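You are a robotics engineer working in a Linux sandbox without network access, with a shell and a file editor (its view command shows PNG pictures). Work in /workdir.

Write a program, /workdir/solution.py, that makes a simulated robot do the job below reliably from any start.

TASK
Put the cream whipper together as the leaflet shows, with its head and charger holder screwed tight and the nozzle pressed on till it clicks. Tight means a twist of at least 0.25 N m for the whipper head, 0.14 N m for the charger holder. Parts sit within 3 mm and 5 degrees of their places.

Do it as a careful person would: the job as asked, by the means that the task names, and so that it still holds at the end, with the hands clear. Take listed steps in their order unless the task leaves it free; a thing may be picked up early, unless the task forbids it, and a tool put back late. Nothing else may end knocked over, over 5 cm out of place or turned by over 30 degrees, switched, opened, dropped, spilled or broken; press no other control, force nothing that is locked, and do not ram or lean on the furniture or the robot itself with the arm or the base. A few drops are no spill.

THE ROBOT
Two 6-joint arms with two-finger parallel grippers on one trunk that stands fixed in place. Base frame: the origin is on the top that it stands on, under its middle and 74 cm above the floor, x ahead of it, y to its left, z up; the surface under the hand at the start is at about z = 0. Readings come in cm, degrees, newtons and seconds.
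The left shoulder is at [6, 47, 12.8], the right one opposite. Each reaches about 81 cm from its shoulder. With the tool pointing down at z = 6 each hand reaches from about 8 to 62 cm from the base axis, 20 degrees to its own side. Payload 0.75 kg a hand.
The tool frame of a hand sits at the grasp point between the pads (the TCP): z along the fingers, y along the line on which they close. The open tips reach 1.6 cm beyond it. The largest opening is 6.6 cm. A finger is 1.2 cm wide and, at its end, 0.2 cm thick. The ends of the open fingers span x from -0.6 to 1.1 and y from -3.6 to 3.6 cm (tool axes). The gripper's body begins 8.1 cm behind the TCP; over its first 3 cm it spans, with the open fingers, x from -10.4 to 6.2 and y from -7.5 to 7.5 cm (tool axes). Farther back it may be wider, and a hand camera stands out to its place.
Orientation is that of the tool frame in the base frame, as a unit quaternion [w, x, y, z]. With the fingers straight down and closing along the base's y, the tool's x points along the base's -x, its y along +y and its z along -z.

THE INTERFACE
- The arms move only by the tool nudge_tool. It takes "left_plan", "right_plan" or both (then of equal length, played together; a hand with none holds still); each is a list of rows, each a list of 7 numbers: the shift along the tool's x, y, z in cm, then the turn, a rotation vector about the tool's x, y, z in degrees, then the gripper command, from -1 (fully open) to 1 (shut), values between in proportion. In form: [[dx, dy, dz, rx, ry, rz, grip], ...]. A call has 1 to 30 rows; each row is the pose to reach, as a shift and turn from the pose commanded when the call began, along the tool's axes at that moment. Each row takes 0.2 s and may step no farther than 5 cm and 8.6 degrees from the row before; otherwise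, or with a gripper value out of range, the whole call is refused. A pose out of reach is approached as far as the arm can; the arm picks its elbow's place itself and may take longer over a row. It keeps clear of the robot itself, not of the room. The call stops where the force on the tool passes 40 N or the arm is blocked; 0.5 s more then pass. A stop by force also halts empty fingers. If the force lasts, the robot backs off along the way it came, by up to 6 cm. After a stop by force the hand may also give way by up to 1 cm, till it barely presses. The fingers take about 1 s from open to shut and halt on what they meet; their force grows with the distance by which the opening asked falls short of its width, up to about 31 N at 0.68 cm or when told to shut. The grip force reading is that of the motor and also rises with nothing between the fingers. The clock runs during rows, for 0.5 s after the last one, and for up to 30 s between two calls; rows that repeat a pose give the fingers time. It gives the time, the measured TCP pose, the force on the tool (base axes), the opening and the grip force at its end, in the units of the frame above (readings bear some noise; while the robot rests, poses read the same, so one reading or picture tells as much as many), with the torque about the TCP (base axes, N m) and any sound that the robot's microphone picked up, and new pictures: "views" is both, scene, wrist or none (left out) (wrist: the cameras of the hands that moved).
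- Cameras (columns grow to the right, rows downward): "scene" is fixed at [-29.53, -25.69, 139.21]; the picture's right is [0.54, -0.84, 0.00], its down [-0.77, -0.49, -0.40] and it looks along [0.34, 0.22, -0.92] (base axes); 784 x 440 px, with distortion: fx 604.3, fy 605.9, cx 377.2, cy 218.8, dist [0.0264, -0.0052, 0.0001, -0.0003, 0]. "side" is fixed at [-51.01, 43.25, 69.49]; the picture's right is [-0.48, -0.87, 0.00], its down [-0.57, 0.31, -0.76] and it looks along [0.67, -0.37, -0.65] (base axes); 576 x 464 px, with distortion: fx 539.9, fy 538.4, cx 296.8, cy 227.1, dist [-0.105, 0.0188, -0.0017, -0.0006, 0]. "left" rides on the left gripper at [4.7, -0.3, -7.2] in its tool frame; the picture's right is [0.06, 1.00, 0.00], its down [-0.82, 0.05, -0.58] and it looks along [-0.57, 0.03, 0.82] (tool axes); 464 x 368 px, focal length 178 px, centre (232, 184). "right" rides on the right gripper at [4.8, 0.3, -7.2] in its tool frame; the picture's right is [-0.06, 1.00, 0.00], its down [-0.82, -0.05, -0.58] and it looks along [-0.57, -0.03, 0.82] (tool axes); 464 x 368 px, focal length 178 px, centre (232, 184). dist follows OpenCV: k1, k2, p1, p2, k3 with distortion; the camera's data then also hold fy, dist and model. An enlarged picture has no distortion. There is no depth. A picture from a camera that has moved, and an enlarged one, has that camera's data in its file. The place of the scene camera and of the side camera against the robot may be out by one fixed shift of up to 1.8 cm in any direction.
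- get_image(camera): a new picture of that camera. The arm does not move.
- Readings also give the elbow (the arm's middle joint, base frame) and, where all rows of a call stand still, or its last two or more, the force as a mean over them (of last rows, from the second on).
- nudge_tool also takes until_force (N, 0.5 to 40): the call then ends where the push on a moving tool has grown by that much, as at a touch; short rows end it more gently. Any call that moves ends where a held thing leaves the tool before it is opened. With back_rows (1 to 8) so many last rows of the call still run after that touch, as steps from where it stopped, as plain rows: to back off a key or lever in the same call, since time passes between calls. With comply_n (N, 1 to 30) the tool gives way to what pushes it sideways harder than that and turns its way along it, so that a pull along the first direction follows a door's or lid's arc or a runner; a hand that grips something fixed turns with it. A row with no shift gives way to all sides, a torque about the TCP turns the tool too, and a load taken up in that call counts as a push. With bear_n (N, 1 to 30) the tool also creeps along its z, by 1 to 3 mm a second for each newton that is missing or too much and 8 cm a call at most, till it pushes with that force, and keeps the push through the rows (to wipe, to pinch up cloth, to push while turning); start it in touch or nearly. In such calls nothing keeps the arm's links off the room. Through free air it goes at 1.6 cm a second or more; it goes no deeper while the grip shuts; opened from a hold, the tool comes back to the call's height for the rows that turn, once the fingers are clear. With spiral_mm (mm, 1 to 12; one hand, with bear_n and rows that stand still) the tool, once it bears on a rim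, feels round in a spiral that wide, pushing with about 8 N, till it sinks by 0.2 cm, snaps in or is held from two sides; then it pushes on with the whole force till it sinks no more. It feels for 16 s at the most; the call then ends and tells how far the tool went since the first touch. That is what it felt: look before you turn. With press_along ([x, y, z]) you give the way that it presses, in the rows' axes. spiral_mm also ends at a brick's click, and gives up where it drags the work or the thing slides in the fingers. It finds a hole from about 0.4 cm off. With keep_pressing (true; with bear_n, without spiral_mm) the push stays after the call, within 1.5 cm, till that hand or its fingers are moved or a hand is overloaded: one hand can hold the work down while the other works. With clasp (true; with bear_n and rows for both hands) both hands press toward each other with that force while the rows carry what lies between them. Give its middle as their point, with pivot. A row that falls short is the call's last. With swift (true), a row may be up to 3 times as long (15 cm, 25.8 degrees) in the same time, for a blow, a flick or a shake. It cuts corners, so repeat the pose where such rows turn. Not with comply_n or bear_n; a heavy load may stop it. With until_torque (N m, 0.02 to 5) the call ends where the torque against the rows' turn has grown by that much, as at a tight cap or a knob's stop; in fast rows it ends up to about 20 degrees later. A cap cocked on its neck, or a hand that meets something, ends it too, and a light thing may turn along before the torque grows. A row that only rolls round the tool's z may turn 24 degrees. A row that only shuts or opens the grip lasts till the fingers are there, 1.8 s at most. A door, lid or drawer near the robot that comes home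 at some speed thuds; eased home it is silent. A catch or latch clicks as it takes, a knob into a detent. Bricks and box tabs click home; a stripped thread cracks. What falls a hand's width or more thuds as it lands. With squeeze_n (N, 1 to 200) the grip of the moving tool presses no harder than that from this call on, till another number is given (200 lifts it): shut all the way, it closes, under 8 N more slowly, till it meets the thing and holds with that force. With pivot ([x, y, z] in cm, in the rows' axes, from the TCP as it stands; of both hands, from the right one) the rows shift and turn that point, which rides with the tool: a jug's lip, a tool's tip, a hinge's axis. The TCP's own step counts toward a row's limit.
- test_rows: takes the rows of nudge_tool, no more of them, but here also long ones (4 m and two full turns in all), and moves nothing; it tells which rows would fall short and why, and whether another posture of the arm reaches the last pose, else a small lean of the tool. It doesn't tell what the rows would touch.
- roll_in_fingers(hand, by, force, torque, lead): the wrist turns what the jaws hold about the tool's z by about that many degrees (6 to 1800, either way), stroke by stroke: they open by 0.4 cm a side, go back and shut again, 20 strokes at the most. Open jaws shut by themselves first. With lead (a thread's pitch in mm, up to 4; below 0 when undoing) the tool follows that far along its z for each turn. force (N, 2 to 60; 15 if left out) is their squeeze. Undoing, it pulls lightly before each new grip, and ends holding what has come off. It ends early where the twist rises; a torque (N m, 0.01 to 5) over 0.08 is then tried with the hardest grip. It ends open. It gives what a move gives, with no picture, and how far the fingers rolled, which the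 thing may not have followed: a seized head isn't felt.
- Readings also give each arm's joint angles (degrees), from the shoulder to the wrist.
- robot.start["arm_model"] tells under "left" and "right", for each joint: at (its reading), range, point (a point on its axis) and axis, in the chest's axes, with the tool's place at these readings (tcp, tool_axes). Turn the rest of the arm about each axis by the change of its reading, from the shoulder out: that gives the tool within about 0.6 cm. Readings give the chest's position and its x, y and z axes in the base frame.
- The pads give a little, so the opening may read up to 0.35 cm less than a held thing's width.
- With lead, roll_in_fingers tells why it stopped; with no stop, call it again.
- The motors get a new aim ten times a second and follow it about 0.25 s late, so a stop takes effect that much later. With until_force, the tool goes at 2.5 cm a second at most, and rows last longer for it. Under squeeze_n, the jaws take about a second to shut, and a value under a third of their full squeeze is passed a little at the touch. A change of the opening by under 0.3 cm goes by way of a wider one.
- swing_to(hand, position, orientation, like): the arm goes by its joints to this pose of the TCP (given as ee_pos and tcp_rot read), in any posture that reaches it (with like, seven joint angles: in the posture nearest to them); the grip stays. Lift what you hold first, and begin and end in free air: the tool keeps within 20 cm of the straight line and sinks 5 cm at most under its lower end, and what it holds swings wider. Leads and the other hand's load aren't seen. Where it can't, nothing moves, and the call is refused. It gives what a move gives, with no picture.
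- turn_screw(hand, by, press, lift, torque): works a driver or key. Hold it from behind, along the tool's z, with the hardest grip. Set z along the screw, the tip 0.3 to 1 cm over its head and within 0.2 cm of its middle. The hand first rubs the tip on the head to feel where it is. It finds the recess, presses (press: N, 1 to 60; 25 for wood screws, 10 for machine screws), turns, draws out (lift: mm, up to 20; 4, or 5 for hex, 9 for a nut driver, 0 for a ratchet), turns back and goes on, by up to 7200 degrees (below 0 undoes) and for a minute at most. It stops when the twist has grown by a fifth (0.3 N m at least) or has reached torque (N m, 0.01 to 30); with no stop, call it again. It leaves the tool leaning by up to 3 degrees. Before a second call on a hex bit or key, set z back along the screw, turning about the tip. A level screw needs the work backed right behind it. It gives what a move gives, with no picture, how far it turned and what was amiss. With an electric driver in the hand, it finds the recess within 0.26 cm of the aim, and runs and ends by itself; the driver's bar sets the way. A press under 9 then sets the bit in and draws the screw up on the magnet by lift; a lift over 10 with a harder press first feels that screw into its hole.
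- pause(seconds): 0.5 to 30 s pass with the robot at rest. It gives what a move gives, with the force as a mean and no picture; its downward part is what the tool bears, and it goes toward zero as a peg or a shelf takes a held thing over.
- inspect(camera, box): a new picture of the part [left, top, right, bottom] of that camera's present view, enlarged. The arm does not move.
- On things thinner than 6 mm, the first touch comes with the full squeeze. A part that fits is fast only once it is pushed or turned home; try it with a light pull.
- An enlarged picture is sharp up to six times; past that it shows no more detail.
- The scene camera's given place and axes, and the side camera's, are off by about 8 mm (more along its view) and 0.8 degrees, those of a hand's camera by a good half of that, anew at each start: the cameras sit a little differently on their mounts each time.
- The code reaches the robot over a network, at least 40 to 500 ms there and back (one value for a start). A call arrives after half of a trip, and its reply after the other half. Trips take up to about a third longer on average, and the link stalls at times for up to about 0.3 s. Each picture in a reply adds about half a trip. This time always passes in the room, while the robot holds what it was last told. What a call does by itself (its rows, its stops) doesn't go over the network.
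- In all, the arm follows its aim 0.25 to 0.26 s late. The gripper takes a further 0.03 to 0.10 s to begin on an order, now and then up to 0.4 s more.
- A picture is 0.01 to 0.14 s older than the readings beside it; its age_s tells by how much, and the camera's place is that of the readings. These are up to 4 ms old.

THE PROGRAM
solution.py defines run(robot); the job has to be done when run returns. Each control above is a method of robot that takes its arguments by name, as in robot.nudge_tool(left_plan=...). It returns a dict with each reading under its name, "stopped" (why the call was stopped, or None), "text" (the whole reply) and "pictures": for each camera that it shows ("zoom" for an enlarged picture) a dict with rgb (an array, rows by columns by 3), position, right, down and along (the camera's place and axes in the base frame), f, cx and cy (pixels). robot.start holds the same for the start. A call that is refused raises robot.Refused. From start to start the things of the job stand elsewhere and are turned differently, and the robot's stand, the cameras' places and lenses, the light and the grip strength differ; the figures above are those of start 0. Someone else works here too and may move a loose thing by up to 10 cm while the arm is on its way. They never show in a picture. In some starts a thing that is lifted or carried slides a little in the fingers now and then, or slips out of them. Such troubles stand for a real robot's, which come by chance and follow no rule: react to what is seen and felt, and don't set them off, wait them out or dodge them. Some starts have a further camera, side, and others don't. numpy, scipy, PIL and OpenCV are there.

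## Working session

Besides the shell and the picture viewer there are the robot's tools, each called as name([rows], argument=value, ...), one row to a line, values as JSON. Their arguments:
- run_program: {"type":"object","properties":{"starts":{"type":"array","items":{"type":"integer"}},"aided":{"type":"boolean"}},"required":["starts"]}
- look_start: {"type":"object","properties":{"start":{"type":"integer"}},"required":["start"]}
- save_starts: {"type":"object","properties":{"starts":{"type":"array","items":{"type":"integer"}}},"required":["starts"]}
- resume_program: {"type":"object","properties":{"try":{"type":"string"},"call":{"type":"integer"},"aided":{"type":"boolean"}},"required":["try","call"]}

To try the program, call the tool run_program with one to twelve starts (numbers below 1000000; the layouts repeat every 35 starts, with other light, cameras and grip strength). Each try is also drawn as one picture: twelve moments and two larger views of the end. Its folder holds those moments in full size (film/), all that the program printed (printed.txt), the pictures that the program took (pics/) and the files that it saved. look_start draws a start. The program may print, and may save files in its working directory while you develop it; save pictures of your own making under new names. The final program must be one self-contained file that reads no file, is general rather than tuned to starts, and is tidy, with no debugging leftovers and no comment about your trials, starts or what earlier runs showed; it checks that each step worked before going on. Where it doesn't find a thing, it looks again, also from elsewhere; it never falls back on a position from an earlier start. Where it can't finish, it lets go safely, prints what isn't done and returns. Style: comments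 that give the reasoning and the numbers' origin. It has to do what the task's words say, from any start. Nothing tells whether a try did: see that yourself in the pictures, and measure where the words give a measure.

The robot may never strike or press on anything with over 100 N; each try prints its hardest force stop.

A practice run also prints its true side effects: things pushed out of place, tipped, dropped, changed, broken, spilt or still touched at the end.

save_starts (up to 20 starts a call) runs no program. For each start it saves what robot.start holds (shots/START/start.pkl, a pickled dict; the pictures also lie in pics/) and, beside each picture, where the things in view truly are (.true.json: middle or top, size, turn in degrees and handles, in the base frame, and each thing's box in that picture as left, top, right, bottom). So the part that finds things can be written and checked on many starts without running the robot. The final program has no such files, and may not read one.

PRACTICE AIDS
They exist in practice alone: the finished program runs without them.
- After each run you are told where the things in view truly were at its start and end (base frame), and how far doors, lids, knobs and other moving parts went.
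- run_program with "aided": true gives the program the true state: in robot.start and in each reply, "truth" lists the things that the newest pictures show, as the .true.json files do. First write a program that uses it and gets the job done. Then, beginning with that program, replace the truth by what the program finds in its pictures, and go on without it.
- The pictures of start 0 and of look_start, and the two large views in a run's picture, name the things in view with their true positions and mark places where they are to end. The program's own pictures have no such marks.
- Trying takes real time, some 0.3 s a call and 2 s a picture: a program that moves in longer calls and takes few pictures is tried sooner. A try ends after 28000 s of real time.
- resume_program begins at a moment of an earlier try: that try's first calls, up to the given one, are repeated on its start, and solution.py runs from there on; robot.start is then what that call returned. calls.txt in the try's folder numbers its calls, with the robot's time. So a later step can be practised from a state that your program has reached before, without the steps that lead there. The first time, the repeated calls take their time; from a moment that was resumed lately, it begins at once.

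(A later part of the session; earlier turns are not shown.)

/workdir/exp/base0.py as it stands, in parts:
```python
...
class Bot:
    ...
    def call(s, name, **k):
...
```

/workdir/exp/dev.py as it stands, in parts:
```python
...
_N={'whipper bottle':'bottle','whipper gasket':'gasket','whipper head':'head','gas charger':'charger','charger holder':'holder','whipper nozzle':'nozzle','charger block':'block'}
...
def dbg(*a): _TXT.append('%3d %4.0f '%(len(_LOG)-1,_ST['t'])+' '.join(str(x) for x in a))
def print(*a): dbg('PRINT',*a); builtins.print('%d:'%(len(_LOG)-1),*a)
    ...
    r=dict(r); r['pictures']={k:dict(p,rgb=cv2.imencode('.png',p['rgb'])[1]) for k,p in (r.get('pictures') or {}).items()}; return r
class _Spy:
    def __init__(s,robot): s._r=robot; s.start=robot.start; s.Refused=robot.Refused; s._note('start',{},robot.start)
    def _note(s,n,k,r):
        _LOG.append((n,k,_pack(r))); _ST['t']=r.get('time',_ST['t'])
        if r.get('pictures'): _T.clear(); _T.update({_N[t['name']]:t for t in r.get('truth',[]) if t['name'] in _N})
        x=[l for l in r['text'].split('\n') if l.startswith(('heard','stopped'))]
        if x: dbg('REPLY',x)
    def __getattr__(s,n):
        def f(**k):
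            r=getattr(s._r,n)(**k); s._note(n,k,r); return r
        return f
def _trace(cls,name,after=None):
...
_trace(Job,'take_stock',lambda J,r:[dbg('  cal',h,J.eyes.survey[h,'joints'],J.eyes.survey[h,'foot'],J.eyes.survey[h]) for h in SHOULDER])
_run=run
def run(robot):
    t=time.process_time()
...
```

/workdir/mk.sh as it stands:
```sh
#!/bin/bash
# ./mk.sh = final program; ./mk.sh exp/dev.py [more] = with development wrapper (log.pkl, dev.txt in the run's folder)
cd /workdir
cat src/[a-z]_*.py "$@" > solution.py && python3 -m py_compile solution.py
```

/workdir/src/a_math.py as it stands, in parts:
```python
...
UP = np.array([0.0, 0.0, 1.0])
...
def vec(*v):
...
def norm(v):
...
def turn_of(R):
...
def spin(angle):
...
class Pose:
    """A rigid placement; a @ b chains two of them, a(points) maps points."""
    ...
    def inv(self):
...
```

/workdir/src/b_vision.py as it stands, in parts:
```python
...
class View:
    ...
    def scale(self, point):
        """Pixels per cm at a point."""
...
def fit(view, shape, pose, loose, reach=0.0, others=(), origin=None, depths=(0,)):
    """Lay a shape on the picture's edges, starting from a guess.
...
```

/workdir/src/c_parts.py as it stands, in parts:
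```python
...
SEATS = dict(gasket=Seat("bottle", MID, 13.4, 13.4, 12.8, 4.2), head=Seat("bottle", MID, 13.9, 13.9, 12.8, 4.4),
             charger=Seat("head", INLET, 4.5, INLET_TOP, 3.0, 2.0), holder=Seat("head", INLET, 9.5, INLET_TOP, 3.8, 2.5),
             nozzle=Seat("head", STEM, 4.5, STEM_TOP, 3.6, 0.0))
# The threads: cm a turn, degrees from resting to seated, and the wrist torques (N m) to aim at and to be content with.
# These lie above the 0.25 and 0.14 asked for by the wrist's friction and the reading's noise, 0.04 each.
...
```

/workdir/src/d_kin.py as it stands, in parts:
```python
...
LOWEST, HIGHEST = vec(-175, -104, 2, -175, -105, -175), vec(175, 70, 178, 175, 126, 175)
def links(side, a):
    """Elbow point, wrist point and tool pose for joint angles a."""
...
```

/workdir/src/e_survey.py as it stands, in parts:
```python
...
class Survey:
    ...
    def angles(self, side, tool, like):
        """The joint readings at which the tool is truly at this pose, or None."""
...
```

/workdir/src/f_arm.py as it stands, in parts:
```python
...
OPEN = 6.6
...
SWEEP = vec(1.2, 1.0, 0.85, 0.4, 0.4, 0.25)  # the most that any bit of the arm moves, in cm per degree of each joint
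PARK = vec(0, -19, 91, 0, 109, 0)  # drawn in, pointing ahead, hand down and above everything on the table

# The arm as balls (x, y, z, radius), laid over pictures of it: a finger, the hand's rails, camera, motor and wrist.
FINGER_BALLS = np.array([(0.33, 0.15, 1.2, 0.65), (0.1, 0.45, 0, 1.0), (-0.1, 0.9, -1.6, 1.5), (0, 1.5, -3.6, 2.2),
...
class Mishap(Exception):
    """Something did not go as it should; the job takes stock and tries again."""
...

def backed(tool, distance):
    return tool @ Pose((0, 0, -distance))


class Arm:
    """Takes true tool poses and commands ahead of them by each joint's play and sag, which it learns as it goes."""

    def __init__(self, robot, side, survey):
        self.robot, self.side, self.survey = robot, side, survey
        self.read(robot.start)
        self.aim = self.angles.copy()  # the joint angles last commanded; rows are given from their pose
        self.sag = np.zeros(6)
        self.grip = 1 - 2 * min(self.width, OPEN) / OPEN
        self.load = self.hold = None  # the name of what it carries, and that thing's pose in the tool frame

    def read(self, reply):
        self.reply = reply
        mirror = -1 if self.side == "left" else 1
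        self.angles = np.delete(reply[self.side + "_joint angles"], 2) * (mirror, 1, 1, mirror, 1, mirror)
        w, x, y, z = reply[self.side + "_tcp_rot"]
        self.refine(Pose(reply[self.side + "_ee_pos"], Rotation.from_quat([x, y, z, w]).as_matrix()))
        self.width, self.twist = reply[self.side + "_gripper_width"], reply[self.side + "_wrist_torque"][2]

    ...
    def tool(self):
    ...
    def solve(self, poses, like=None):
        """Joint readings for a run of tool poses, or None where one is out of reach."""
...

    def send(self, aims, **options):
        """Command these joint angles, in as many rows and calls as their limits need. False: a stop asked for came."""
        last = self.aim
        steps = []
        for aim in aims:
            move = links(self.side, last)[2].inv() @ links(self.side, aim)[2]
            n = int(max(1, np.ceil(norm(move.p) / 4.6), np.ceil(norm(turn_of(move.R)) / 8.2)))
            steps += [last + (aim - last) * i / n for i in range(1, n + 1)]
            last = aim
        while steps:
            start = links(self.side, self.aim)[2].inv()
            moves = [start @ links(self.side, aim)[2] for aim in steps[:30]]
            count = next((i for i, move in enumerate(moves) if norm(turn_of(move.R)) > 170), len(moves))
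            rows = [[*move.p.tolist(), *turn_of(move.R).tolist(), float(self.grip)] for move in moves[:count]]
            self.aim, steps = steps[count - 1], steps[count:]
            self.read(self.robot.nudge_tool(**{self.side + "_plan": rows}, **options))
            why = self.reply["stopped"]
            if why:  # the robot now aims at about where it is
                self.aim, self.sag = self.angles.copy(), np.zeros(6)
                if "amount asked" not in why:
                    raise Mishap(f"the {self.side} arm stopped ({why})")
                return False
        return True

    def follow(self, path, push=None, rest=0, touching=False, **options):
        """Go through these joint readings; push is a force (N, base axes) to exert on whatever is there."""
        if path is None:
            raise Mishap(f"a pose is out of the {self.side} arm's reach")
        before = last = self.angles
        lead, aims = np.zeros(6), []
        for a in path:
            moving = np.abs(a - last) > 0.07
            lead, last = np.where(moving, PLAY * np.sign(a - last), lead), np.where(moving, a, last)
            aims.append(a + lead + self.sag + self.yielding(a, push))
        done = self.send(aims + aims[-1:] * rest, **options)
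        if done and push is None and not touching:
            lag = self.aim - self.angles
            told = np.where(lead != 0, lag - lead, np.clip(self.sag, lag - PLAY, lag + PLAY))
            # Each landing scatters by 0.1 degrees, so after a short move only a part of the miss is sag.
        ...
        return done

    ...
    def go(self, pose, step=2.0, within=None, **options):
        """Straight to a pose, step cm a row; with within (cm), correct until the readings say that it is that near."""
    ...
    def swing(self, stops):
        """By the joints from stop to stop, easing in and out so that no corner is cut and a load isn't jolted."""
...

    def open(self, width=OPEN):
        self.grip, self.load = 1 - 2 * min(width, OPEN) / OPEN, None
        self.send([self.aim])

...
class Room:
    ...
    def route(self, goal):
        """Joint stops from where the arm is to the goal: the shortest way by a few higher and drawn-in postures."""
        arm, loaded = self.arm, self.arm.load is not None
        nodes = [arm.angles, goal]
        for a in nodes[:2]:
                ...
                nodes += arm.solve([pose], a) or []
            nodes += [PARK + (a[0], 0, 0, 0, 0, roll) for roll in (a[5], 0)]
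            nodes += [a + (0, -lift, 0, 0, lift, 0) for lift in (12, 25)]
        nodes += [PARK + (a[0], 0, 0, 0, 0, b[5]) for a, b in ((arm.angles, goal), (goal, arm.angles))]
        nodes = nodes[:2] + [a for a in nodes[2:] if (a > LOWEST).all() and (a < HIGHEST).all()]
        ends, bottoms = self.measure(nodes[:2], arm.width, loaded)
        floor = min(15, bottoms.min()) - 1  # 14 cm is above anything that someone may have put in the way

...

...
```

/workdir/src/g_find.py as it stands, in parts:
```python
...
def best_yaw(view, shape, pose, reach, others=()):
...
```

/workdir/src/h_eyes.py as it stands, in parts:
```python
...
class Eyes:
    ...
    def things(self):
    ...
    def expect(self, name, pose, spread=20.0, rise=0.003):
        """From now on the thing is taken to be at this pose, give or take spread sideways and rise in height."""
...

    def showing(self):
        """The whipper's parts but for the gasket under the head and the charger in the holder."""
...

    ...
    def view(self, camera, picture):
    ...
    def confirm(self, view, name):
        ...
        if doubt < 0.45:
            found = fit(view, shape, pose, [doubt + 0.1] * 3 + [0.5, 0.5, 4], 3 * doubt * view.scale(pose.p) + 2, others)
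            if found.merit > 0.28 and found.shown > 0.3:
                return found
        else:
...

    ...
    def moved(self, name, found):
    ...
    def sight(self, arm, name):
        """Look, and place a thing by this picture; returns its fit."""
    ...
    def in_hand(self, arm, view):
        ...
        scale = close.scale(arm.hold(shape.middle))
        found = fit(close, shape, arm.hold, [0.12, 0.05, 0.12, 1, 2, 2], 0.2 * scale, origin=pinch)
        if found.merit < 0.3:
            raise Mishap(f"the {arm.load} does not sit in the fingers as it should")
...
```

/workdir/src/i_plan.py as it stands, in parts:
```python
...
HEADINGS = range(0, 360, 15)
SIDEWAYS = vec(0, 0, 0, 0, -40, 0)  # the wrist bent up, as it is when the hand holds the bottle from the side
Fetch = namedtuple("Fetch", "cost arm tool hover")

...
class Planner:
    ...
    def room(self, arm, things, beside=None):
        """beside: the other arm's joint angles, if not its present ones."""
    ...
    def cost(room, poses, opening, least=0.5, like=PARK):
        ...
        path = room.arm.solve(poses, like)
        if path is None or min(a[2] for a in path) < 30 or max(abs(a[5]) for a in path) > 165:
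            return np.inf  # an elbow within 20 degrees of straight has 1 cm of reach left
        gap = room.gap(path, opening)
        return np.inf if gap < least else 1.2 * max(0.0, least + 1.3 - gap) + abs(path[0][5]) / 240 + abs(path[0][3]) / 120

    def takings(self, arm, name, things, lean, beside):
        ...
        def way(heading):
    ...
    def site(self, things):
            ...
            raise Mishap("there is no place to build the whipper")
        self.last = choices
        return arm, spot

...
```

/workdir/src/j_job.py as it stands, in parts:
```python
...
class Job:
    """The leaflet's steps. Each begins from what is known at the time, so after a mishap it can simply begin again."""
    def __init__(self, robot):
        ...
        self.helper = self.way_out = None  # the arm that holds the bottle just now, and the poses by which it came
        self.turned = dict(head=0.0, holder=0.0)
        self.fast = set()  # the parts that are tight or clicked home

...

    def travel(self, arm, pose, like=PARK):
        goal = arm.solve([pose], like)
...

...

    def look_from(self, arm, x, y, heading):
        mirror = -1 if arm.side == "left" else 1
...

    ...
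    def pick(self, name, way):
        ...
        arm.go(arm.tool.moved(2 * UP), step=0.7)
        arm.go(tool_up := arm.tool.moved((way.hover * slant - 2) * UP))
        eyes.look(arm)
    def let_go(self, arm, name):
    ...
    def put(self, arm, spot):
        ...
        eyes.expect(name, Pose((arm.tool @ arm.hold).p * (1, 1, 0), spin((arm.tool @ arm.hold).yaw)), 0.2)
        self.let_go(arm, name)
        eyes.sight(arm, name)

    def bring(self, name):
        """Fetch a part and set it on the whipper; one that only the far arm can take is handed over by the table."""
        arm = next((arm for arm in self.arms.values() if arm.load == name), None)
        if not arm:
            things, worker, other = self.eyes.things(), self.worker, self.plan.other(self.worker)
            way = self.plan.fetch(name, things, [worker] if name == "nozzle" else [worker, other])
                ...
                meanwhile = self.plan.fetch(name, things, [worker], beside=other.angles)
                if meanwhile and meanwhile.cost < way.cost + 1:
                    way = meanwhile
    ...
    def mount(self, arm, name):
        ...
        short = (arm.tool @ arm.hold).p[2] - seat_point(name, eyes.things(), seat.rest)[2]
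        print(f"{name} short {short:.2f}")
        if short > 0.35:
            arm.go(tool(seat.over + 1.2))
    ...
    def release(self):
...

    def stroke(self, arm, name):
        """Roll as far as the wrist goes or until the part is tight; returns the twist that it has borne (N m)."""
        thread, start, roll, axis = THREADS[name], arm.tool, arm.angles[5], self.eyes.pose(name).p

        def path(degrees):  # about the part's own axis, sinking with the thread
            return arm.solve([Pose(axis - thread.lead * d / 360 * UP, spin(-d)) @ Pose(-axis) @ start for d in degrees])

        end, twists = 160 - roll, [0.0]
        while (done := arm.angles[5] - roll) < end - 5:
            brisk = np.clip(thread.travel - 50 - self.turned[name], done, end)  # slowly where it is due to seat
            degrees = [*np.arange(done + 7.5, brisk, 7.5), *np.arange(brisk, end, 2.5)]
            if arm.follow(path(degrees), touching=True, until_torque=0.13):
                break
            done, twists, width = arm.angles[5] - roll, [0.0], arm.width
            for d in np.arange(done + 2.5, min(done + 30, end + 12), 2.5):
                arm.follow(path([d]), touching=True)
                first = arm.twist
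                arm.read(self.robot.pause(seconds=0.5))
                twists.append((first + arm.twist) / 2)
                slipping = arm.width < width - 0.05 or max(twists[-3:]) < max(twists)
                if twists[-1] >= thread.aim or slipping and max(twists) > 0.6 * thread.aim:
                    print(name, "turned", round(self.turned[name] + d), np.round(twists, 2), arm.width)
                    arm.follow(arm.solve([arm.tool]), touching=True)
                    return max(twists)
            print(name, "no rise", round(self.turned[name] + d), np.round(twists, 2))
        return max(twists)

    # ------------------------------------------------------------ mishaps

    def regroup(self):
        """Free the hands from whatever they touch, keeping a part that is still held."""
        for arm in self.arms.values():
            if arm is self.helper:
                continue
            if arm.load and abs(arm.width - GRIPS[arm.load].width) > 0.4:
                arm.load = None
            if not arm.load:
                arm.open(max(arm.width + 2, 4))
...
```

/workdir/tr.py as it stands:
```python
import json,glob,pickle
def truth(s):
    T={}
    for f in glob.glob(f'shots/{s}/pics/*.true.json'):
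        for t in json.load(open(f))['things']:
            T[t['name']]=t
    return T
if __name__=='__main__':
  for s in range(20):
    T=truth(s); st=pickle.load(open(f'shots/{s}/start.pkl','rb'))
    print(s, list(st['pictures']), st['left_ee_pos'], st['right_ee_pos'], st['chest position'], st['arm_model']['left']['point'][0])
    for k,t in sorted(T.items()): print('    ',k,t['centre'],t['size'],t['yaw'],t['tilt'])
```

```bash
cd /workdir; cp -r src src_ctx5; python3 - <<'EOF'
import re
def sub(path, old, new, cnt=1):
    s=open(path).read()
    assert s.count(old)>=1, (path, old[:60])
    open(path,'w').write(s.replace(old,new,cnt))

f='src/f_arm.py'
sub(f,'''PARK = vec(0, -19, 91, 0, 109, 0)  # drawn in, pointing ahead, hand down and above everything on the table
''','''PARK = vec(0, -19, 91, 0, 109, 0)  # drawn in, pointing ahead, hand down and above everything on the table
READY = vec(0, -19, 110, 0, -35, 0)  # the same with the wrist bent up, as it is for a grip from the side
''')
sub(f,'''def backed(tool, distance):
    return tool @ Pose((0, 0, -distance))
''','''def backed(tool, distance):
    return tool @ Pose((0, 0, -distance))


def home(angles):
    """The rest posture with the wrist bent the same way."""
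    return PARK if angles[4] > 0 else READY
''')
sub(f,'''        self.robot, self.side, self.survey = robot, side, survey
        self.read(robot.start)
''','''        self.robot, self.side, self.survey = robot, side, survey
        self.signs = vec(-1, 1, 1, -1, 1, -1) if side == "left" else np.ones(6)
        self.read(robot.start)
''')
sub(f,'''        mirror = -1 if self.side == "left" else 1
        self.angles = np.delete(reply[self.side + "_joint angles"], 2) * (mirror, 1, 1, mirror, 1, mirror)
''','''        self.angles = np.delete(reply[self.side + "_joint angles"], 2) * self.signs
''')
s=open(f).read()
a=s.index('    def send(self, aims, **options):'); b=s.index('    def follow(self')
s=s[:a]+'''    def call(self, control, **arguments):
        try:
            self.read(getattr(self.robot, control)(**arguments))
        except self.robot.Refused as refusal:
            raise Mishap(f"the {self.side} arm's move was refused ({refusal})") from None
        if self.reply["stopped"]:  # the robot now aims at where it is
            self.aim, self.sag = self.angles.copy(), np.zeros(6)
            if "amount asked" not in self.reply["stopped"]:
                raise Mishap(f"the {self.side} arm stopped ({self.reply['stopped']})")
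        return not self.reply["stopped"]

    def leap(self, angles):
        """The robot's own move by the joints, which unlike rows can pass a straight wrist."""
        pose = links(self.side, angles)[2]
        x, y, z, w = Rotation.from_matrix(pose.R).as_quat().tolist()
        self.call("swing_to", hand=self.side, position=pose.p.tolist(), orientation=[w, x, y, z],
                  like=np.insert(angles * self.signs, 2, 0).tolist())
        self.aim, self.sag = angles.copy(), np.zeros(6)

    def steps(self, a, b):
        """Joint angles from a to b that lie within a row's limits (5 cm, 8.6 degrees) of one another."""
        move = links(self.side, a)[2].inv() @ links(self.side, b)[2]
        if norm(move.p) < 4.9 and norm(turn_of(move.R)) < 8.45:
            return [b]
        return self.steps(a, (a + b) / 2) + self.steps((a + b) / 2, b)

    def send(self, aims, **options):
        """Command these joint angles, in as many rows and calls as their limits need. False: a stop asked for came."""
        steps = [step for a, b in zip([self.aim, *aims], aims) for step in self.steps(a, b)]
        while steps:
            start, rows = links(self.side, self.aim)[2].inv(), []
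            while steps and len(rows) < 30:
                move = start @ links(self.side, steps[0])[2]
                if norm(turn_of(move.R)) > 170:  # a rotation vector can't tell more than half a turn
                    break
                rows.append([*move.p.tolist(), *turn_of(move.R).tolist(), float(self.grip)])
                self.aim = steps.pop(0)
            if not self.call("nudge_tool", **{self.side + "_plan": rows}, **options):
                return False
            if "out of reach" in self.reply["text"] or np.abs(self.aim - self.angles).max() > 12:
                self.leap(self.angles)  # so that the robot's aim is known again
                raise Mishap(f"the {self.side} arm did not follow")
        return True

'''+s[b:]
open(f,'w').write(s)
sub(f,'''        """Joint stops from where the arm is to the goal: the shortest way by a few higher and drawn-in postures."""
        arm, loaded = self.arm, self.arm.load is not None
''','''        """Joint stops from where the arm is to the goal: the shortest way by a few higher and drawn-in postures."""
        arm, loaded, rest = self.arm, self.arm.load is not None, home(goal)
''')
sub(f,'''            nodes += [PARK + (a[0], 0, 0, 0, 0, roll) for roll in (a[5], 0)]
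            nodes += [a + (0, -lift, 0, 0, lift, 0) for lift in (12, 25)]
        nodes += [PARK + (a[0], 0, 0, 0, 0, b[5]) for a, b in ((arm.angles, goal), (goal, arm.angles))]
        nodes = nodes[:2] + [a for a in nodes[2:] if (a > LOWEST).all() and (a < HIGHEST).all()]
''','''            nodes += [rest + (a[0], 0, 0, 0, 0, roll) for roll in (a[5], 0)]
            nodes += [a + (0, -lift, 0, 0, lift * (rest is PARK), 0) for lift in (12, 25)]
        nodes += [rest + (a[0], 0, 0, 0, 0, b[5]) for a, b in ((arm.angles, goal), (goal, arm.angles))]
        nodes = nodes[:2] + [a for a in nodes[2:] if (a > LOWEST).all() and (a < HIGHEST).all() and bent(a, rest)]
''')
sub(f,'''    return PARK if angles[4] > 0 else READY
''','''    return PARK if angles[4] > 0 else READY


def bent(angles, like):
    """Whether the wrist is bent the same way, and enough so that its two rolls can be told apart."""
    return angles[4] * np.sign(like[4]) > 12
''')

f='src/i_plan.py'
sub(f,'''SIDEWAYS = vec(0, 0, 0, 0, -40, 0)  # the wrist bent up, as it is when the hand holds the bottle from the side
''','')
sub(f,'SIDEWAYS','READY')
sub(f,'''        if path is None or min(a[2] for a in path) < 30 or max(abs(a[5]) for a in path) > 165:
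''','''        if path is None or not all(a[2] > 30 and abs(a[5]) < 165 and bent(a, like) for a in path):
''')
sub(f,'''        return np.inf if gap < least else 1.2 * max(0.0, least + 1.3 - gap) + abs(path[0][5]) / 240 + abs(path[0][3]) / 120
''','''        strain = abs(path[0][5]) / 240 + abs(path[0][3]) / 120 + max(0, 25 - min(abs(a[4]) for a in path)) / 10
        return np.inf if gap < least else 1.2 * max(0.0, least + 1.3 - gap) + strain
''')
sub(f,'''        self.last = choices
''','')
EOF
grep -n "SIDEWAYS" src/*.py; cat t26.py; cat t27.py
```

```text
src/j_job.py:241:        self.travel(arm, stance(eyes.pose("bottle"), heading)[0], SIDEWAYS)
from dv import *
from tr import truth
NAMES={'whipper bottle':'bottle','whipper gasket':'gasket','whipper head':'head','gas charger':'charger','charger holder':'holder','whipper nozzle':'nozzle','charger block':'block'}
class FR:
    def __init__(s,start): s.start=start
def setup(s):
    L=LOG(s); T={}
    for e in L:
        for t in e[1].get('truth',[]): T[t['name']]=t
    for n,t in truth(s).items(): T.setdefault(n,t)
    S=Survey(); r=FR(L[0][1]); arms={h:Arm(r,h,S) for h in SHOULDER}
    E=Eyes(r,S,arms)
    if 'leaflet' in T: E.leaflet.pose=tpose(T['leaflet'])
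    for h in arms: S.x[S.index[h,'joints']]=0; S.x[S.index[h,'foot']]=0; arms[h].angles=PARK.copy()
    return Planner(arms,E),{NAMES[n]:tpose(t) for n,t in T.items() if n in NAMES}
if __name__=='__main__':
  for s in range(20):
    t=time.process_time(); P,T=setup(s); t1=time.process_time()
    out=[]
    for h,a in P.arms.items():
        c,hd=P.screwing(a,without(T,'gasket','head')); out.append('%s r%.0f %.1f'%(h[0],norm((T['bottle'].p-SHOULDER[h])[:2]),c))
    for n in SEATS:
        o=n[:2]+':'
        for h,a in P.arms.items():
            w=[(w.cost,l) for l in LEANS for w in P.takings(a,n,T,l,PARK)[:1]]
            o+='%s%.1f/%d '%(h[0],*min(w)) if w else ''
        out.append(o)
    print(s,' | '.join(out),'%.1f %.1f'%(t1-t,time.process_time()-t1))
from t26 import *
for s in map(int,sys.argv[1:]):
    P,T=setup(s); t1=time.process_time()
    try: W,spot=P.site(T)
    except Mishap as e: print(s,e); continue
    dt=time.process_time()-t1
    o=' '.join('%s%s:%.1f'%(a.side[0],'' if sp is None else '(%d,%d)'%tuple(sp[:2]),c) for c,a,sp in P.last)
    if spot is not None: T['bottle']=Pose(spot)
    th=dict(T); out=''
    head=Pose(T['bottle'].p+12*UP,spin(bearing(T['bottle'].p-SHOULDER[W.side])))
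    for n in SEATS:
        w=P.fetch(n,th,[W] if n=='nozzle' else P.arms.values()); out+=' %s:%s'%(n[:2],'%s%.0f/%.1f'%(w.arm.side[0],angle_between(w.tool.axis,-UP),w.cost) if w else 'XFER'); th=without(th,n)
        if n=='head': th[n]=head
        if n=='holder': th[n]=head@Pose((*INLET,3.8))
    print(s,W.side,spot if spot is not None else 'stay %s'%T['bottle'].p[:2],out,'|',o,'%.0fs'%dt,flush=True)
```

```bash
cd /workdir; python3 - <<'EOF'
def sub(path, old, new, cnt=1):
    s=open(path).read()
    assert s.count(old)>=1, (path, old[:60])
    open(path,'w').write(s.replace(old,new,cnt))
f='src/c_parts.py'
s=open(f).read()
a=s.index('# The threads: cm a turn')
s=s[:a]+'''# The threads: cm a turn, degrees from resting to seated, N m a degree from there on, and by how much the twist should
# grow, at best and at the least. That is more than the 0.25 and 0.14 N m asked for, as a reading scatters by 0.02.
Thread = namedtuple("Thread", "lead travel slope aim enough")
THREADS = dict(head=Thread(0.3, 1080, 0.065, 0.34, 0.29), holder=Thread(0.2, 1070, 0.02, 0.22, 0.18))
'''
open(f,'w').write(s)

f='src/h_eyes.py'
sub(f,'''            found = fit(view, shape, pose, [doubt + 0.1] * 3 + [0.5, 0.5, 4], 3 * doubt * view.scale(pose.p) + 2, others)
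''','''            loose, reach = [doubt + 0.1] * 3 + [0.5, 0.5, 4], 3 * doubt * view.scale(pose.p) + 2
            found = fit(view, shape, pose, loose, reach, others)
            if name == "head" and found.merit < 0.55:  # its rim fits however it is turned
                turned = fit(view, shape, best_yaw(view, shape, found.pose, 3, others), loose, reach, others)
                found = turned if turned.merit > found.merit + 0.05 else found
''')
sub(f,'''    def showing(self):''','''    def remove(self, name):
        """A part is not on the whipper after all."""
        del self.built[name]
        self.marks.pop(name, None)
        for part in self.showing() if "bottle" in self.marks else ():
            if part not in self.marks:
                self.expect(part, self.pose(SEATS[part].on) @ Pose((*SEATS[part].at, SEATS[part].rest)), 0.15)

    def showing(self):''')
sub(f,'''        found = fit(close, shape, arm.hold, [0.12, 0.05, 0.12, 1, 2, 2], 0.2 * scale, origin=pinch)
''','''        found = fit(close, shape, arm.hold, [0.12, 0.05, 0.03, 0.3, 0.3, 2], 0.2 * scale, origin=pinch)
        slid = fit(close, shape, arm.hold, [0.3, 0.05, 0.6, 0.5, 4, 4], 0.8 * scale, origin=pinch)
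        if slid.merit > found.merit + 0.12:
            print(f"the {arm.load} has slid in the fingers")
            found = slid
''')

f='src/j_job.py'
sub(f,'SIDEWAYS','READY')
s=open(f).read()
a=s.index('    def travel(self'); b=s.index('    def look_from')
s=s[:a]+'''    def route(self, arm, goal):
        if np.abs(arm.angles - goal).max() > 1.5:
            arm.swing(self.plan.room(arm, self.eyes.things()).route(goal))

    def travel(self, arm, pose, like=PARK):
        """Round everything to a pose, with the wrist bent as in like."""
        goal = arm.solve([pose], like)
        if goal is None or not bent(goal[0], like):
            raise Mishap(f"a pose is out of the {arm.side} arm's reach")
        if home(arm.angles) is not like:
            self.park(arm)
            arm.leap(like)
        self.route(arm, goal[0])

    def park(self, *arms):
        for arm in arms:
            if arm is self.helper:
                self.release()
            self.route(arm, home(arm.angles))

'''+s[b:]
a=s.index('    def stroke(self'); b=s.index('    # ------------------------------------------------------------ mishaps')
s=s[:a]+'''    def stroke(self, arm, name):
        """Roll as far as the wrist goes or until the part is tight; returns by how much the twist has grown (N m).

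        Past its seat the head gains 0.065 N m a degree and soon squirts out of the pads. So the roll goes by single
        steps, each with a reading: at its beginning, where the seat is due, and wherever the twist has begun to grow.
        """
        thread, start, roll, axis, width = THREADS[name], arm.tool, arm.angles[5], self.eyes.pose(name).p, arm.width

        def roll_through(degrees, **options):  # about the part's own axis, sinking with the thread
            poses = [Pose(axis - thread.lead * d / 360 * UP, spin(-d)) @ Pose(-axis) @ start for d in degrees]
            return arm.follow(arm.solve(poses), touching=True, **options)

        end, due = 160 - roll, thread.travel - 15 - self.turned[name]
        done, wary, grown = 0.0, 5.0, [0.0]
        while done < end + 10 * (grown[-1] > 0.07):
            if done >= wary and grown[-1] < 0.07 and not due <= done < due + 40:
                goal, step = (min(due, end), 7.5) if done < due else (end, 2.5)
                if roll_through([*np.arange(done + step, goal, step), goal], until_torque=0.13):
                    done = goal
                else:
                    done = arm.angles[5] - roll
                    wary = done + 12
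                continue
            done += np.clip((thread.aim - grown[-1]) / thread.slope, 1, 3)
            roll_through([done])
            twist = (arm.twist + arm.pause().twist) / 2
            grown.append(twist - np.median(self.idle[name]))
            if grown[-1] < 0.07:
                self.idle[name].append(twist)
            slipping = arm.width < width - 0.05 or max(grown[-2:]) < max(grown)
            if grown[-1] >= thread.aim or slipping and max(grown) > 0.6 * thread.aim:
                break
        arm.follow(arm.solve([arm.tool]), touching=True)
        self.last_stroke = (round(self.turned[name] + done), np.median(self.idle[name]).round(2), np.round(grown, 2), width, arm.width)
        return max(grown)

'''+s[b:]
open(f,'w').write(s)
sub(f,'''        self.turned = dict(head=0.0, holder=0.0)
''','''        self.turned = {name: 0.0 for name in THREADS}
        self.idle = {name: [0.05] * 3 for name in THREADS}  # torque readings while a part ran freely: friction
''')
sub(f,'''        print(f"{name} short {short:.2f}")
''','''        self.last_short = short
''')
sub(f,'''        self.let_go(arm, name)
        found = eyes.sight(arm, name)
''','''        self.let_go(arm, name)
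        try:
            eyes.sight(arm, name)
        except Mishap:
            eyes.remove(name)
            self.fast.discard(name)
            raise
''')
sub(f,'''        arm.go(tool_up := arm.tool.moved((way.hover * slant - 2) * UP))''','''        arm.go(arm.tool.moved((way.hover * slant - 2) * UP))''')
sub(f,'''if meanwhile and meanwhile.cost < way.cost + 1:''','''if meanwhile and (not way or meanwhile.cost < way.cost + 1):''')
sub('src/f_arm.py','''    def open(self, width=OPEN):''','''    def pause(self):
        self.call("pause", seconds=0.5)
        return self

    def open(self, width=OPEN):''')

f='exp/dev.py'
sub(f,'''        if x: dbg('REPLY',x)
''','''        if x: dbg('REPLY',x)
        if 'out of reach' in r['text']: dbg('REPLY out of reach')
        if 'time' in r: _watch(r)
''')
sub(f,'''class _Spy:''','''_W={}; _J=[]
def _watch(r):
    """log true slides in the hand and things that move by themselves"""
    if not _J or not hasattr(_J[0],'arms'): return
    for t in r.get('truth',[]):
        n=_N.get(t['name'],t['name']); c=vec(*t['centre']); key='w'
        for h,a in _J[0].arms.items():
            if a.load==n:
                b=copy.copy(a); b.read(r); c=b.tool.inv()(c); key=h
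        o=_W.get(n)
        if o and o[0]==key and norm(c-o[1])>(.22 if key!='w' else 1.4 if n=='head' else .45) or o and key=='w' and abs(t['tilt']-o[2])>2:
            dbg('  TRUE',n,'in '+key if key!='w' else 'at %s'%c,'moved',c-o[1],'tilt',t['tilt'])
        elif o and o[0]==key: continue
        _W[n]=(key,c,t['tilt'])
_ji=Job.__init__
def _ji2(self,*a): _J[:]=[self]; _ji(self,*a)
Job.__init__=_ji2
class _Spy:''')
sub(f,'''_run=run
''','''_trace(Job,'stroke',lambda J,r,*a:dbg('  stroke',*J.last_stroke)); _trace(Job,'mount',lambda J,r,*a:dbg('  short %.2f'%J.last_short))
_run=run
''')
EOF
./mk.sh exp/dev.py
```

```text
(no output)
```

run_program(starts=[6,12,2,5], aided=true)

```text
start 6: the program ran to its end; ended at 205 s after 123 calls; force stops 0; side effects: none; picture: runs/024_start6/film.png
truly, at the start (base frame, cm): whipper bottle middle [14.6, -20.1, 6.7], turned -94.0 degrees; whipper gasket middle [23.6, -13.4, 0.6], turned 18.0 degrees; gas charger middle [9.3, 6.2, 3.3], turned -153.0 degrees; whipper head middle [-2.4, -19.5, 2.2], turned 170.0 degrees; charger holder middle [4.7, -10.9, 3.6], turned -18.0 degrees; whipper nozzle middle [24.1, -1.0, 2.2], turned -99.0 degrees; espresso cup middle [51.0, 21.0, 2.8], turned -90.0 degrees
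truly, at the end (base frame, cm): whipper bottle middle [29.8, -25.9, 6.7], turned -124.0 degrees; whipper gasket middle [29.8, -25.9, 13.4], turned 2.0 degrees; gas charger middle [9.3, 6.2, 3.3], turned -153.0 degrees; whipper head middle [29.2, -26.1, 15.0], turned 110.0 degrees; charger holder middle [4.7, -10.9, 3.6], turned -18.0 degrees; whipper nozzle middle [24.1, -1.0, 2.2], turned -99.0 degrees; espresso cup middle [51.0, 21.0, 2.8], turned -90.0 degrees; leaflet middle [45.6, -13.0, 13.3], turned -87.0 degrees
44: the right arm builds the whipper at [ 30. -26.]
60: the gasket has slid in the fingers
100: the left arm's move was refused (it found no way there; nothing moved)
103: the left arm's move was refused (it found no way there; nothing moved)
106: the left arm's move was refused (it found no way there; nothing moved)
109: the left arm's move was refused (it found no way there; nothing moved)
112: the left arm's move was refused (it found no way there; nothing moved)
115: the left arm's move was refused (it found no way there; nothing moved)
117: not done: head tight, charger in, holder on, holder tight, nozzle home
cpu 33 calls 118 time 205

start 12: the program ran to its end; ended at 162 s after 49 calls; force stops 0; side effects: whipper bottle is still touched; picture: runs/024_start12/film.png
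truly, at the start (base frame, cm): whipper bottle middle [8.5, 27.0, 6.7], turned -99.0 degrees; whipper gasket middle [-2.8, 11.4, 0.6], turned -103.0 degrees; gas charger middle [17.8, -0.4, 3.3], turned -52.0 degrees; whipper head middle [13.9, 8.2, 2.2], turned -85.0 degrees; charger holder middle [22.1, 8.8, 3.6], turned -100.0 degrees; whipper nozzle middle [1.9, 21.3, 2.2], turned -78.0 degrees
truly, at the end (base frame, cm): whipper bottle middle [27.7, 46.9, 26.1], turned -16.0 degrees; whipper gasket middle [-2.8, 11.4, 0.6], turned -103.0 degrees; gas charger middle [17.8, -0.4, 3.3], turned -52.0 degrees; whipper head middle [13.9, 8.2, 2.2], turned -85.0 degrees; charger holder middle [22.1, 8.8, 3.6], turned -100.0 degrees; whipper nozzle middle [1.9, 21.3, 2.2], turned -78.0 degrees
45: something holds the left hand back
49: Traceback (most recent call last):
  File "solution.py", line 2016, in run
    try: _run(_Spy(robot))
         ~~~~^^^^^^^^^^^^^
  File "solution.py", line 1942, in run
    job.advance()
    ~~~~~~~~~~~^^
  File "solution.py", line 1614, in advance
    self.choose_site()
    ~~~~~~~~~~~~~~~~^^
  File "solution.py", line 1997, in g
    r=f(self,*a,**k)
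  File "solution.py", line 1680, in choose_site
    self.worker, spot = self.plan.site(self.eyes.things())
                        ~~~~~~~~~~~~~~^^^^^^^^^^^^^^^^^^^^
  File "solution.py", line 1527, in site
    choices = [(self.effort(arm, things), arm, None) for arm in self.arms.values()]
                ~~~~~~~~~~~^^^^^^^^^^^^^
  File "solution.py", line 1507, in effort
    total = self.screwing(worker, things)
  File "solution.py", line 1484, in screwing
    bottle = things["bottle"].p
             ~~~~~~^^^^^^^^^^
KeyError: 'bottle'

cpu 34 calls 50 time 161

start 2: the program ran to its end; ended at 202 s after 120 calls; force stops 0; side effects: none; picture: runs/024_start2/film.png
truly, at the start (base frame, cm): whipper bottle middle [22.7, -14.5, 6.7], turned 108.0 degrees; whipper gasket middle [20.0, -5.0, 0.6], turned 110.0 degrees; gas charger middle [13.0, -11.3, 3.3], turned 44.0 degrees; whipper head middle [21.5, 17.7, 2.2], turned -29.0 degrees; charger holder middle [10.5, -6.8, 3.6], turned 100.0 degrees; whipper nozzle middle [4.8, 24.4, 2.2], turned -32.0 degrees
truly, at the end (base frame, cm): whipper bottle middle [22.5, -14.3, 6.7], turned 107.0 degrees; whipper gasket middle [22.5, -14.3, 13.4], turned 94.0 degrees; gas charger middle [13.0, -11.3, 3.3], turned 44.0 degrees; whipper head middle [22.9, -13.8, 15.0], turned -44.0 degrees; charger holder middle [10.5, -6.8, 3.6], turned 100.0 degrees; whipper nozzle middle [4.8, 24.4, 2.2], turned -32.0 degrees
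6: the block has moved by 1.1 cm
18: the right arm builds the whipper at [ 23. -14.]
52: the gasket stopped 0.5 cm above its seat
101: the left arm's move was refused (it found no way there; nothing moved)
104: the left arm's move was refused (it found no way there; nothing moved)
107: the left arm's move was refused (it found no way there; nothing moved)
110: the left arm's move was refused (it found no way there; nothing moved)
113: the left arm's move was refused (it found no way there; nothing moved)
115: not done: head tight, charger in, holder on, holder tight, nozzle home
cpu 38 calls 116 time 202

start 5: the program ran to its end; ended at 239 s after 96 calls; force stops 0; side effects: none; picture: runs/024_start5/film.png
truly, at the start (base frame, cm): whipper bottle middle [14.9, -1.4, 6.7], turned -131.0 degrees; whipper gasket middle [8.6, 8.8, 0.6], turned -119.0 degrees; gas charger middle [5.9, 22.2, 3.3], turned 142.0 degrees; whipper head middle [-1.6, 14.3, 2.2], turned 136.0 degrees; charger holder middle [5.9, -14.1, 3.6], turned 143.0 degrees; whipper nozzle middle [24.4, -10.8, 2.2], turned -93.0 degrees; leaflet middle [42.8, 1.9, 13.3], turned -99.0 degrees; charger block middle [19.0, 20.0, 1.6], turned -84.0 degrees; espresso cup middle [51.0, 31.0, 2.8], turned -90.0 degrees
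truly, at the end (base frame, cm): whipper bottle middle [14.9, -1.4, 6.7], turned -131.0 degrees; whipper gasket middle [14.9, -1.3, 13.4], turned -131.0 degrees; gas charger middle [5.9, 22.2, 3.3], turned 142.0 degrees; whipper head middle [9.2, -11.1, 2.9], turned -110.0 degrees; charger holder middle [4.8, -14.8, 3.6], turned 134.0 degrees; whipper nozzle middle [24.4, -10.8, 2.2], turned -93.0 degrees; leaflet middle [42.8, 1.9, 13.3], turned -99.0 degrees; charger block middle [19.0, 20.0, 1.6], turned -84.0 degrees
13: the charger has moved by 1.3 cm
18: the right arm builds the whipper at [15. -1.]
26: the gasket has gone from its place
26: the gasket does not show where it should
78: the head does not sit in the fingers as it should
83: the head does not sit in the fingers as it should
87: the head does not sit in the fingers as it should
91: the head does not sit in the fingers as it should
95: the head does not sit in the fingers as it should
96: ~~^^
  File "solution.py", line 1997, in g
    r=f(self,*a,**k)
  File "solution.py", line 1935, in regroup
    arm.go(backed(arm.tool, 6))
    ~~~~~~^^^^^^^^^^^^^^^^^^^^^
  File "solution.py", line 949, in go
    self.follow(self.solve(line(self.tool, pose, step)), **options)
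    ~~~~~~~~~~~^^^^^^^^^^^^^^^^^^^^^^^^^^^^^^^^^^^^^^^^^^^^^^^^^^^^
  File "solution.py", line 932, in follow
    done = self.send(aims + aims[-1:] * rest, **options)
  File "solution.py", line 915, in send
    if not self.call("nudge_tool", **{self.side + "_plan": rows}, **options):
           ~~~~~~~~~^^^^^^^^^^^^^^^^^^^^^^^^^^^^^^^^^^^^^^^^^^^^^^^^^^^^^^^^
  File "solution.py", line 886, in call
    raise Mishap(f"the {self.side} arm stopped ({self.reply['stopped']})")
<run_path>.Mishap: the left arm stopped (stopped in row 3 (left hand): the held thing left the tool; the commanded pose is now the measured one)

cpu 38 calls 97 time 238
```

```bash
cd /workdir; ls -la --time-style=full-iso runs/024*/dev.txt; for s in 5 12; do echo == $s; sed -n '/choose_site/,$p' runs/024_start$s/dev.txt | cut -c1-170 | grep -v "^ *File\|^ *~\|^    [a-z]"; done
```

```text
-rw-r--r-- 1 agent agent 3501 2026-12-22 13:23:21.935165609 +0000 runs/024_start12/dev.txt
-rw-r--r-- 1 agent agent 5597 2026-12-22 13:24:39.798134607 +0000 runs/024_start2/dev.txt
-rw-r--r-- 1 agent agent 6006 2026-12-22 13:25:17.593725852 +0000 runs/024_start5/dev.txt
-rw-r--r-- 1 agent agent 6523 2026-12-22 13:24:29.874766695 +0000 runs/024_start6/dev.txt
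== 5
 18   77 >> choose_site
 18   77 PRINT the right arm builds the whipper at [15. -1.]
 18   77 >> pick gasket left lean 15 cost 0.5
 23  105   view left gas:0.86[-0.23  0.08] bot:0.52[-0.26  0.12] hol:0.64[-0.23  0.16] hea:0.62[-0.22  0.09]y0 
 23  105   sight gasket 0.86 [-0.25  0.09] fit-mark [ 0.04 -0.12 -0.18] tilt 0.2 true z [0.0, 1.1]
 24  109   TRUE gasket at [4.6 8.5 0.6] moved [-4.  -0.3  0. ] tilt 0
 25  110   TRUE gasket at [1.  8.3 0.6] moved [-3.6 -0.2  0. ] tilt 0
 26  110 PRINT the gasket has gone from its place
 26  110   view left bot:0.88[-0.28  0.12] hol:0.43[-0.26  0.15] LOST ['gasket']
 26  110 PRINT the gasket does not show where it should
 26  110 >> regroup
 29  115 >> seek gasket bottle
 33  126   view scene blo:0.67[-0.31  0.05] cha:0.59[-0.21  0.14] bot:0.34[-0.29  0.09] hol:0.78[-0.28  0.13] hea:0.53[-0.28  0.07]y0 noz:0.28[-0.24  0.1 ] gas:0.86[-0.31
 34  129 >> pick gasket left lean 15 cost 2.0
 39  143   view left blo:0.70[-0.38  0.07] cha:0.73[-0.28  0.13] bot:0.47[-0.33  0.09] hol:0.52[-0.33  0.11] hea:0.65[-0.33  0.07]y-0 gas:0.86[-0.37  0.07] 
 39  143   sight gasket 0.86 [-0.38  0.06] fit-mark [ 0.06 -0.05 -0.08] tilt 0.3 true z [0.0, 1.1]
 42  148   view left bot:0.88[-0.31  0.09] hea:0.71[-0.33  0.07]y-0 gas:0.83[-0.36  0.06] 
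 42  148   sight gasket 0.83 [-0.35  0.06] fit-mark [ 0.05 -0.09 -0.13] tilt 0.5 true z [0.0, 1.1]
 49  159   hand gasket 0.52 pinch [ 0.22 -0.04  1.26] axis [-0.26 -0.01 -0.96] w 4.58 err [-0.32  0.1  -0.08] tilt 1.0/1
 49  159   view left blo:0.72[-0.36  0.08] hol:0.53[-0.33  0.08] hea:0.67[-0.34  0.08]y-0 
 49  159 >> mount left gasket
 52  169   hand gasket 0.58 pinch [ 0.16 -0.02  1.34] axis [-0.27 -0.   -0.96] w 4.57 err [-0.42 -0.05 -0.09] tilt 0.8/1
 52  169   view left bot:0.69[-0.26  0.07] hol:0.74[-0.28  0.08] noz:0.42[-0.22  0.05] 
 54  171   hand gasket 0.59 pinch [ 0.13 -0.01  1.39] axis [-0.27  0.   -0.96] w 4.57 err [-0.25 -0.08 -0.2 ] tilt 0.2/0
 54  171   view left bot:0.59[-0.26  0.07] hol:0.73[-0.28  0.08] noz:0.43[-0.22  0.05] 
 54  171   sight bottle 0.59 [-0.26  0.08] fit-mark [-0.    0.02 -0.13] tilt 0.2 true z [0.0, 13.4]
 65  185   view left bot:0.62[-0.26  0.04] hol:0.88[-0.29  0.04] noz:0.36[-0.23  0.01] gas:0.76[-0.26 -0.  ] 
 65  185   sight gasket 0.76 [-0.26 -0.  ] fit-mark [ 0.1  -0.32 -0.59] tilt 1.0 true z [12.8, 13.9]
 65  185   short 0.13
 65  185 >> pick head left lean 15 cost 0.3
 69  194   view left blo:0.81[-0.28  0.04] cha:0.68[-0.22  0.08] hol:0.58[-0.29  0.04] hea:0.56[-0.26  0.03]y-0 
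 69  194   sight head 0.56 [-0.26  0.03]y-1 fit-mark [-0.03 -0.08 -0.16] tilt 0.1 true z [0.0, 4.4]
 72  198   view left hol:0.57[-0.29  0.04] hea:0.53[-0.25  0.03]y-1 
 72  198   sight head 0.53 [-0.25  0.01]y-2 fit-mark [-0.02 -0.04 -0.04] tilt 0.2 true z [0.0, 4.4]
 78  208 PRINT the head does not sit in the fingers as it should
 78  208 >> regroup
 80  211 >> mount left head
 81  218   TRUE head in left moved [0.01 0.12 0.39] tilt 10
 83  220 PRINT the head does not sit in the fingers as it should
 83  220 >> regroup
 85  223 >> mount left head
 87  225 PRINT the head does not sit in the fingers as it should
 87  225 >> regroup
 89  228 >> mount left head
 91  231 PRINT the head does not sit in the fingers as it should
 91  231 >> regroup
 93  234 >> mount left head
 95  236 PRINT the head does not sit in the fingers as it should
 95  236 >> regroup
 96  238 REPLY ['stopped in row 3 (left hand): the held thing left the tool; the commanded pose is now the measured one']
 96  238   TRUE head in left moved [-0.51 -6.69 19.61] tilt 129
 96  238   TRUE holder at [  4.9 -14.7   3.6] moved [-1.  -0.6  0. ] tilt 0
 96  238 PRINT ~~^^
<run_path>.Mishap: the left arm stopped (stopped in row 3 (left hand): the held thing left the tool; the commanded pose is now the measured one)

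== 12
 16   67 >> choose_site
 16   67 >> pick bottle left lean 30 cost 1.3
 21   98   view left gas:0.72[ 0.29 -0.03] cha:0.39[ 0.28 -0.16] bot:0.58[ 0.34 -0.04] hol:0.60[ 0.36 -0.07] hea:0.46[ 0.37 -0.07]y2 noz:0.42[ 0.31 -0.1 ] 
 21   98   sight bottle 0.58 [ 0.34 -0.07] fit-mark [ 0.04 -0.13 -0.2 ] tilt 0.2 true z [0.0, 13.4]
 26  106   view left gas:0.72[ 0.31 -0.05] cha:0.45[ 0.29 -0.16] bot:0.64[ 0.36 -0.1 ] hea:0.29[ 0.37 -0.08]y2 noz:0.43[ 0.33 -0.13] 
 26  106   sight bottle 0.64 [ 0.37 -0.13] fit-mark [-0.01 -0.03 -0.05] tilt 0.3 true z [0.0, 13.4]
 40  127   hand bottle 0.53 pinch [ 0.15 -0.03  1.29] axis [-0.49  0.   -0.87] w 4.74 err [ 0.36 -0.08 -0.03] tilt 0.7/0
 40  127   view left gas:0.73[ 0.36 -0.05] hol:0.61[ 0.39 -0.09] noz:0.41[ 0.37 -0.12] 
 40  127 >> put left [ 22. -12.   0.]
 42  141   TRUE bottle in left moved [0.21 0.11 0.02] tilt 1
 43  141   hand bottle 0.57 pinch [ 0.13 -0.01  1.32] axis [-0.49 -0.   -0.87] w 4.74 err [ 0.34 -0.21  0.08] tilt 1.2/1
 43  141   view left  
 45  146 PRINT something holds the left hand back
 45  146 >> regroup
 47  149 >> choose_site
 48  156   TRUE bottle in left moved [-0.67  0.22  0.76] tilt 8
 49  161   TRUE bottle in left moved [-0.08  0.17  0.3 ] tilt 15
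 49  161 PRINT Traceback (most recent call last):
KeyError: 'bottle'
```

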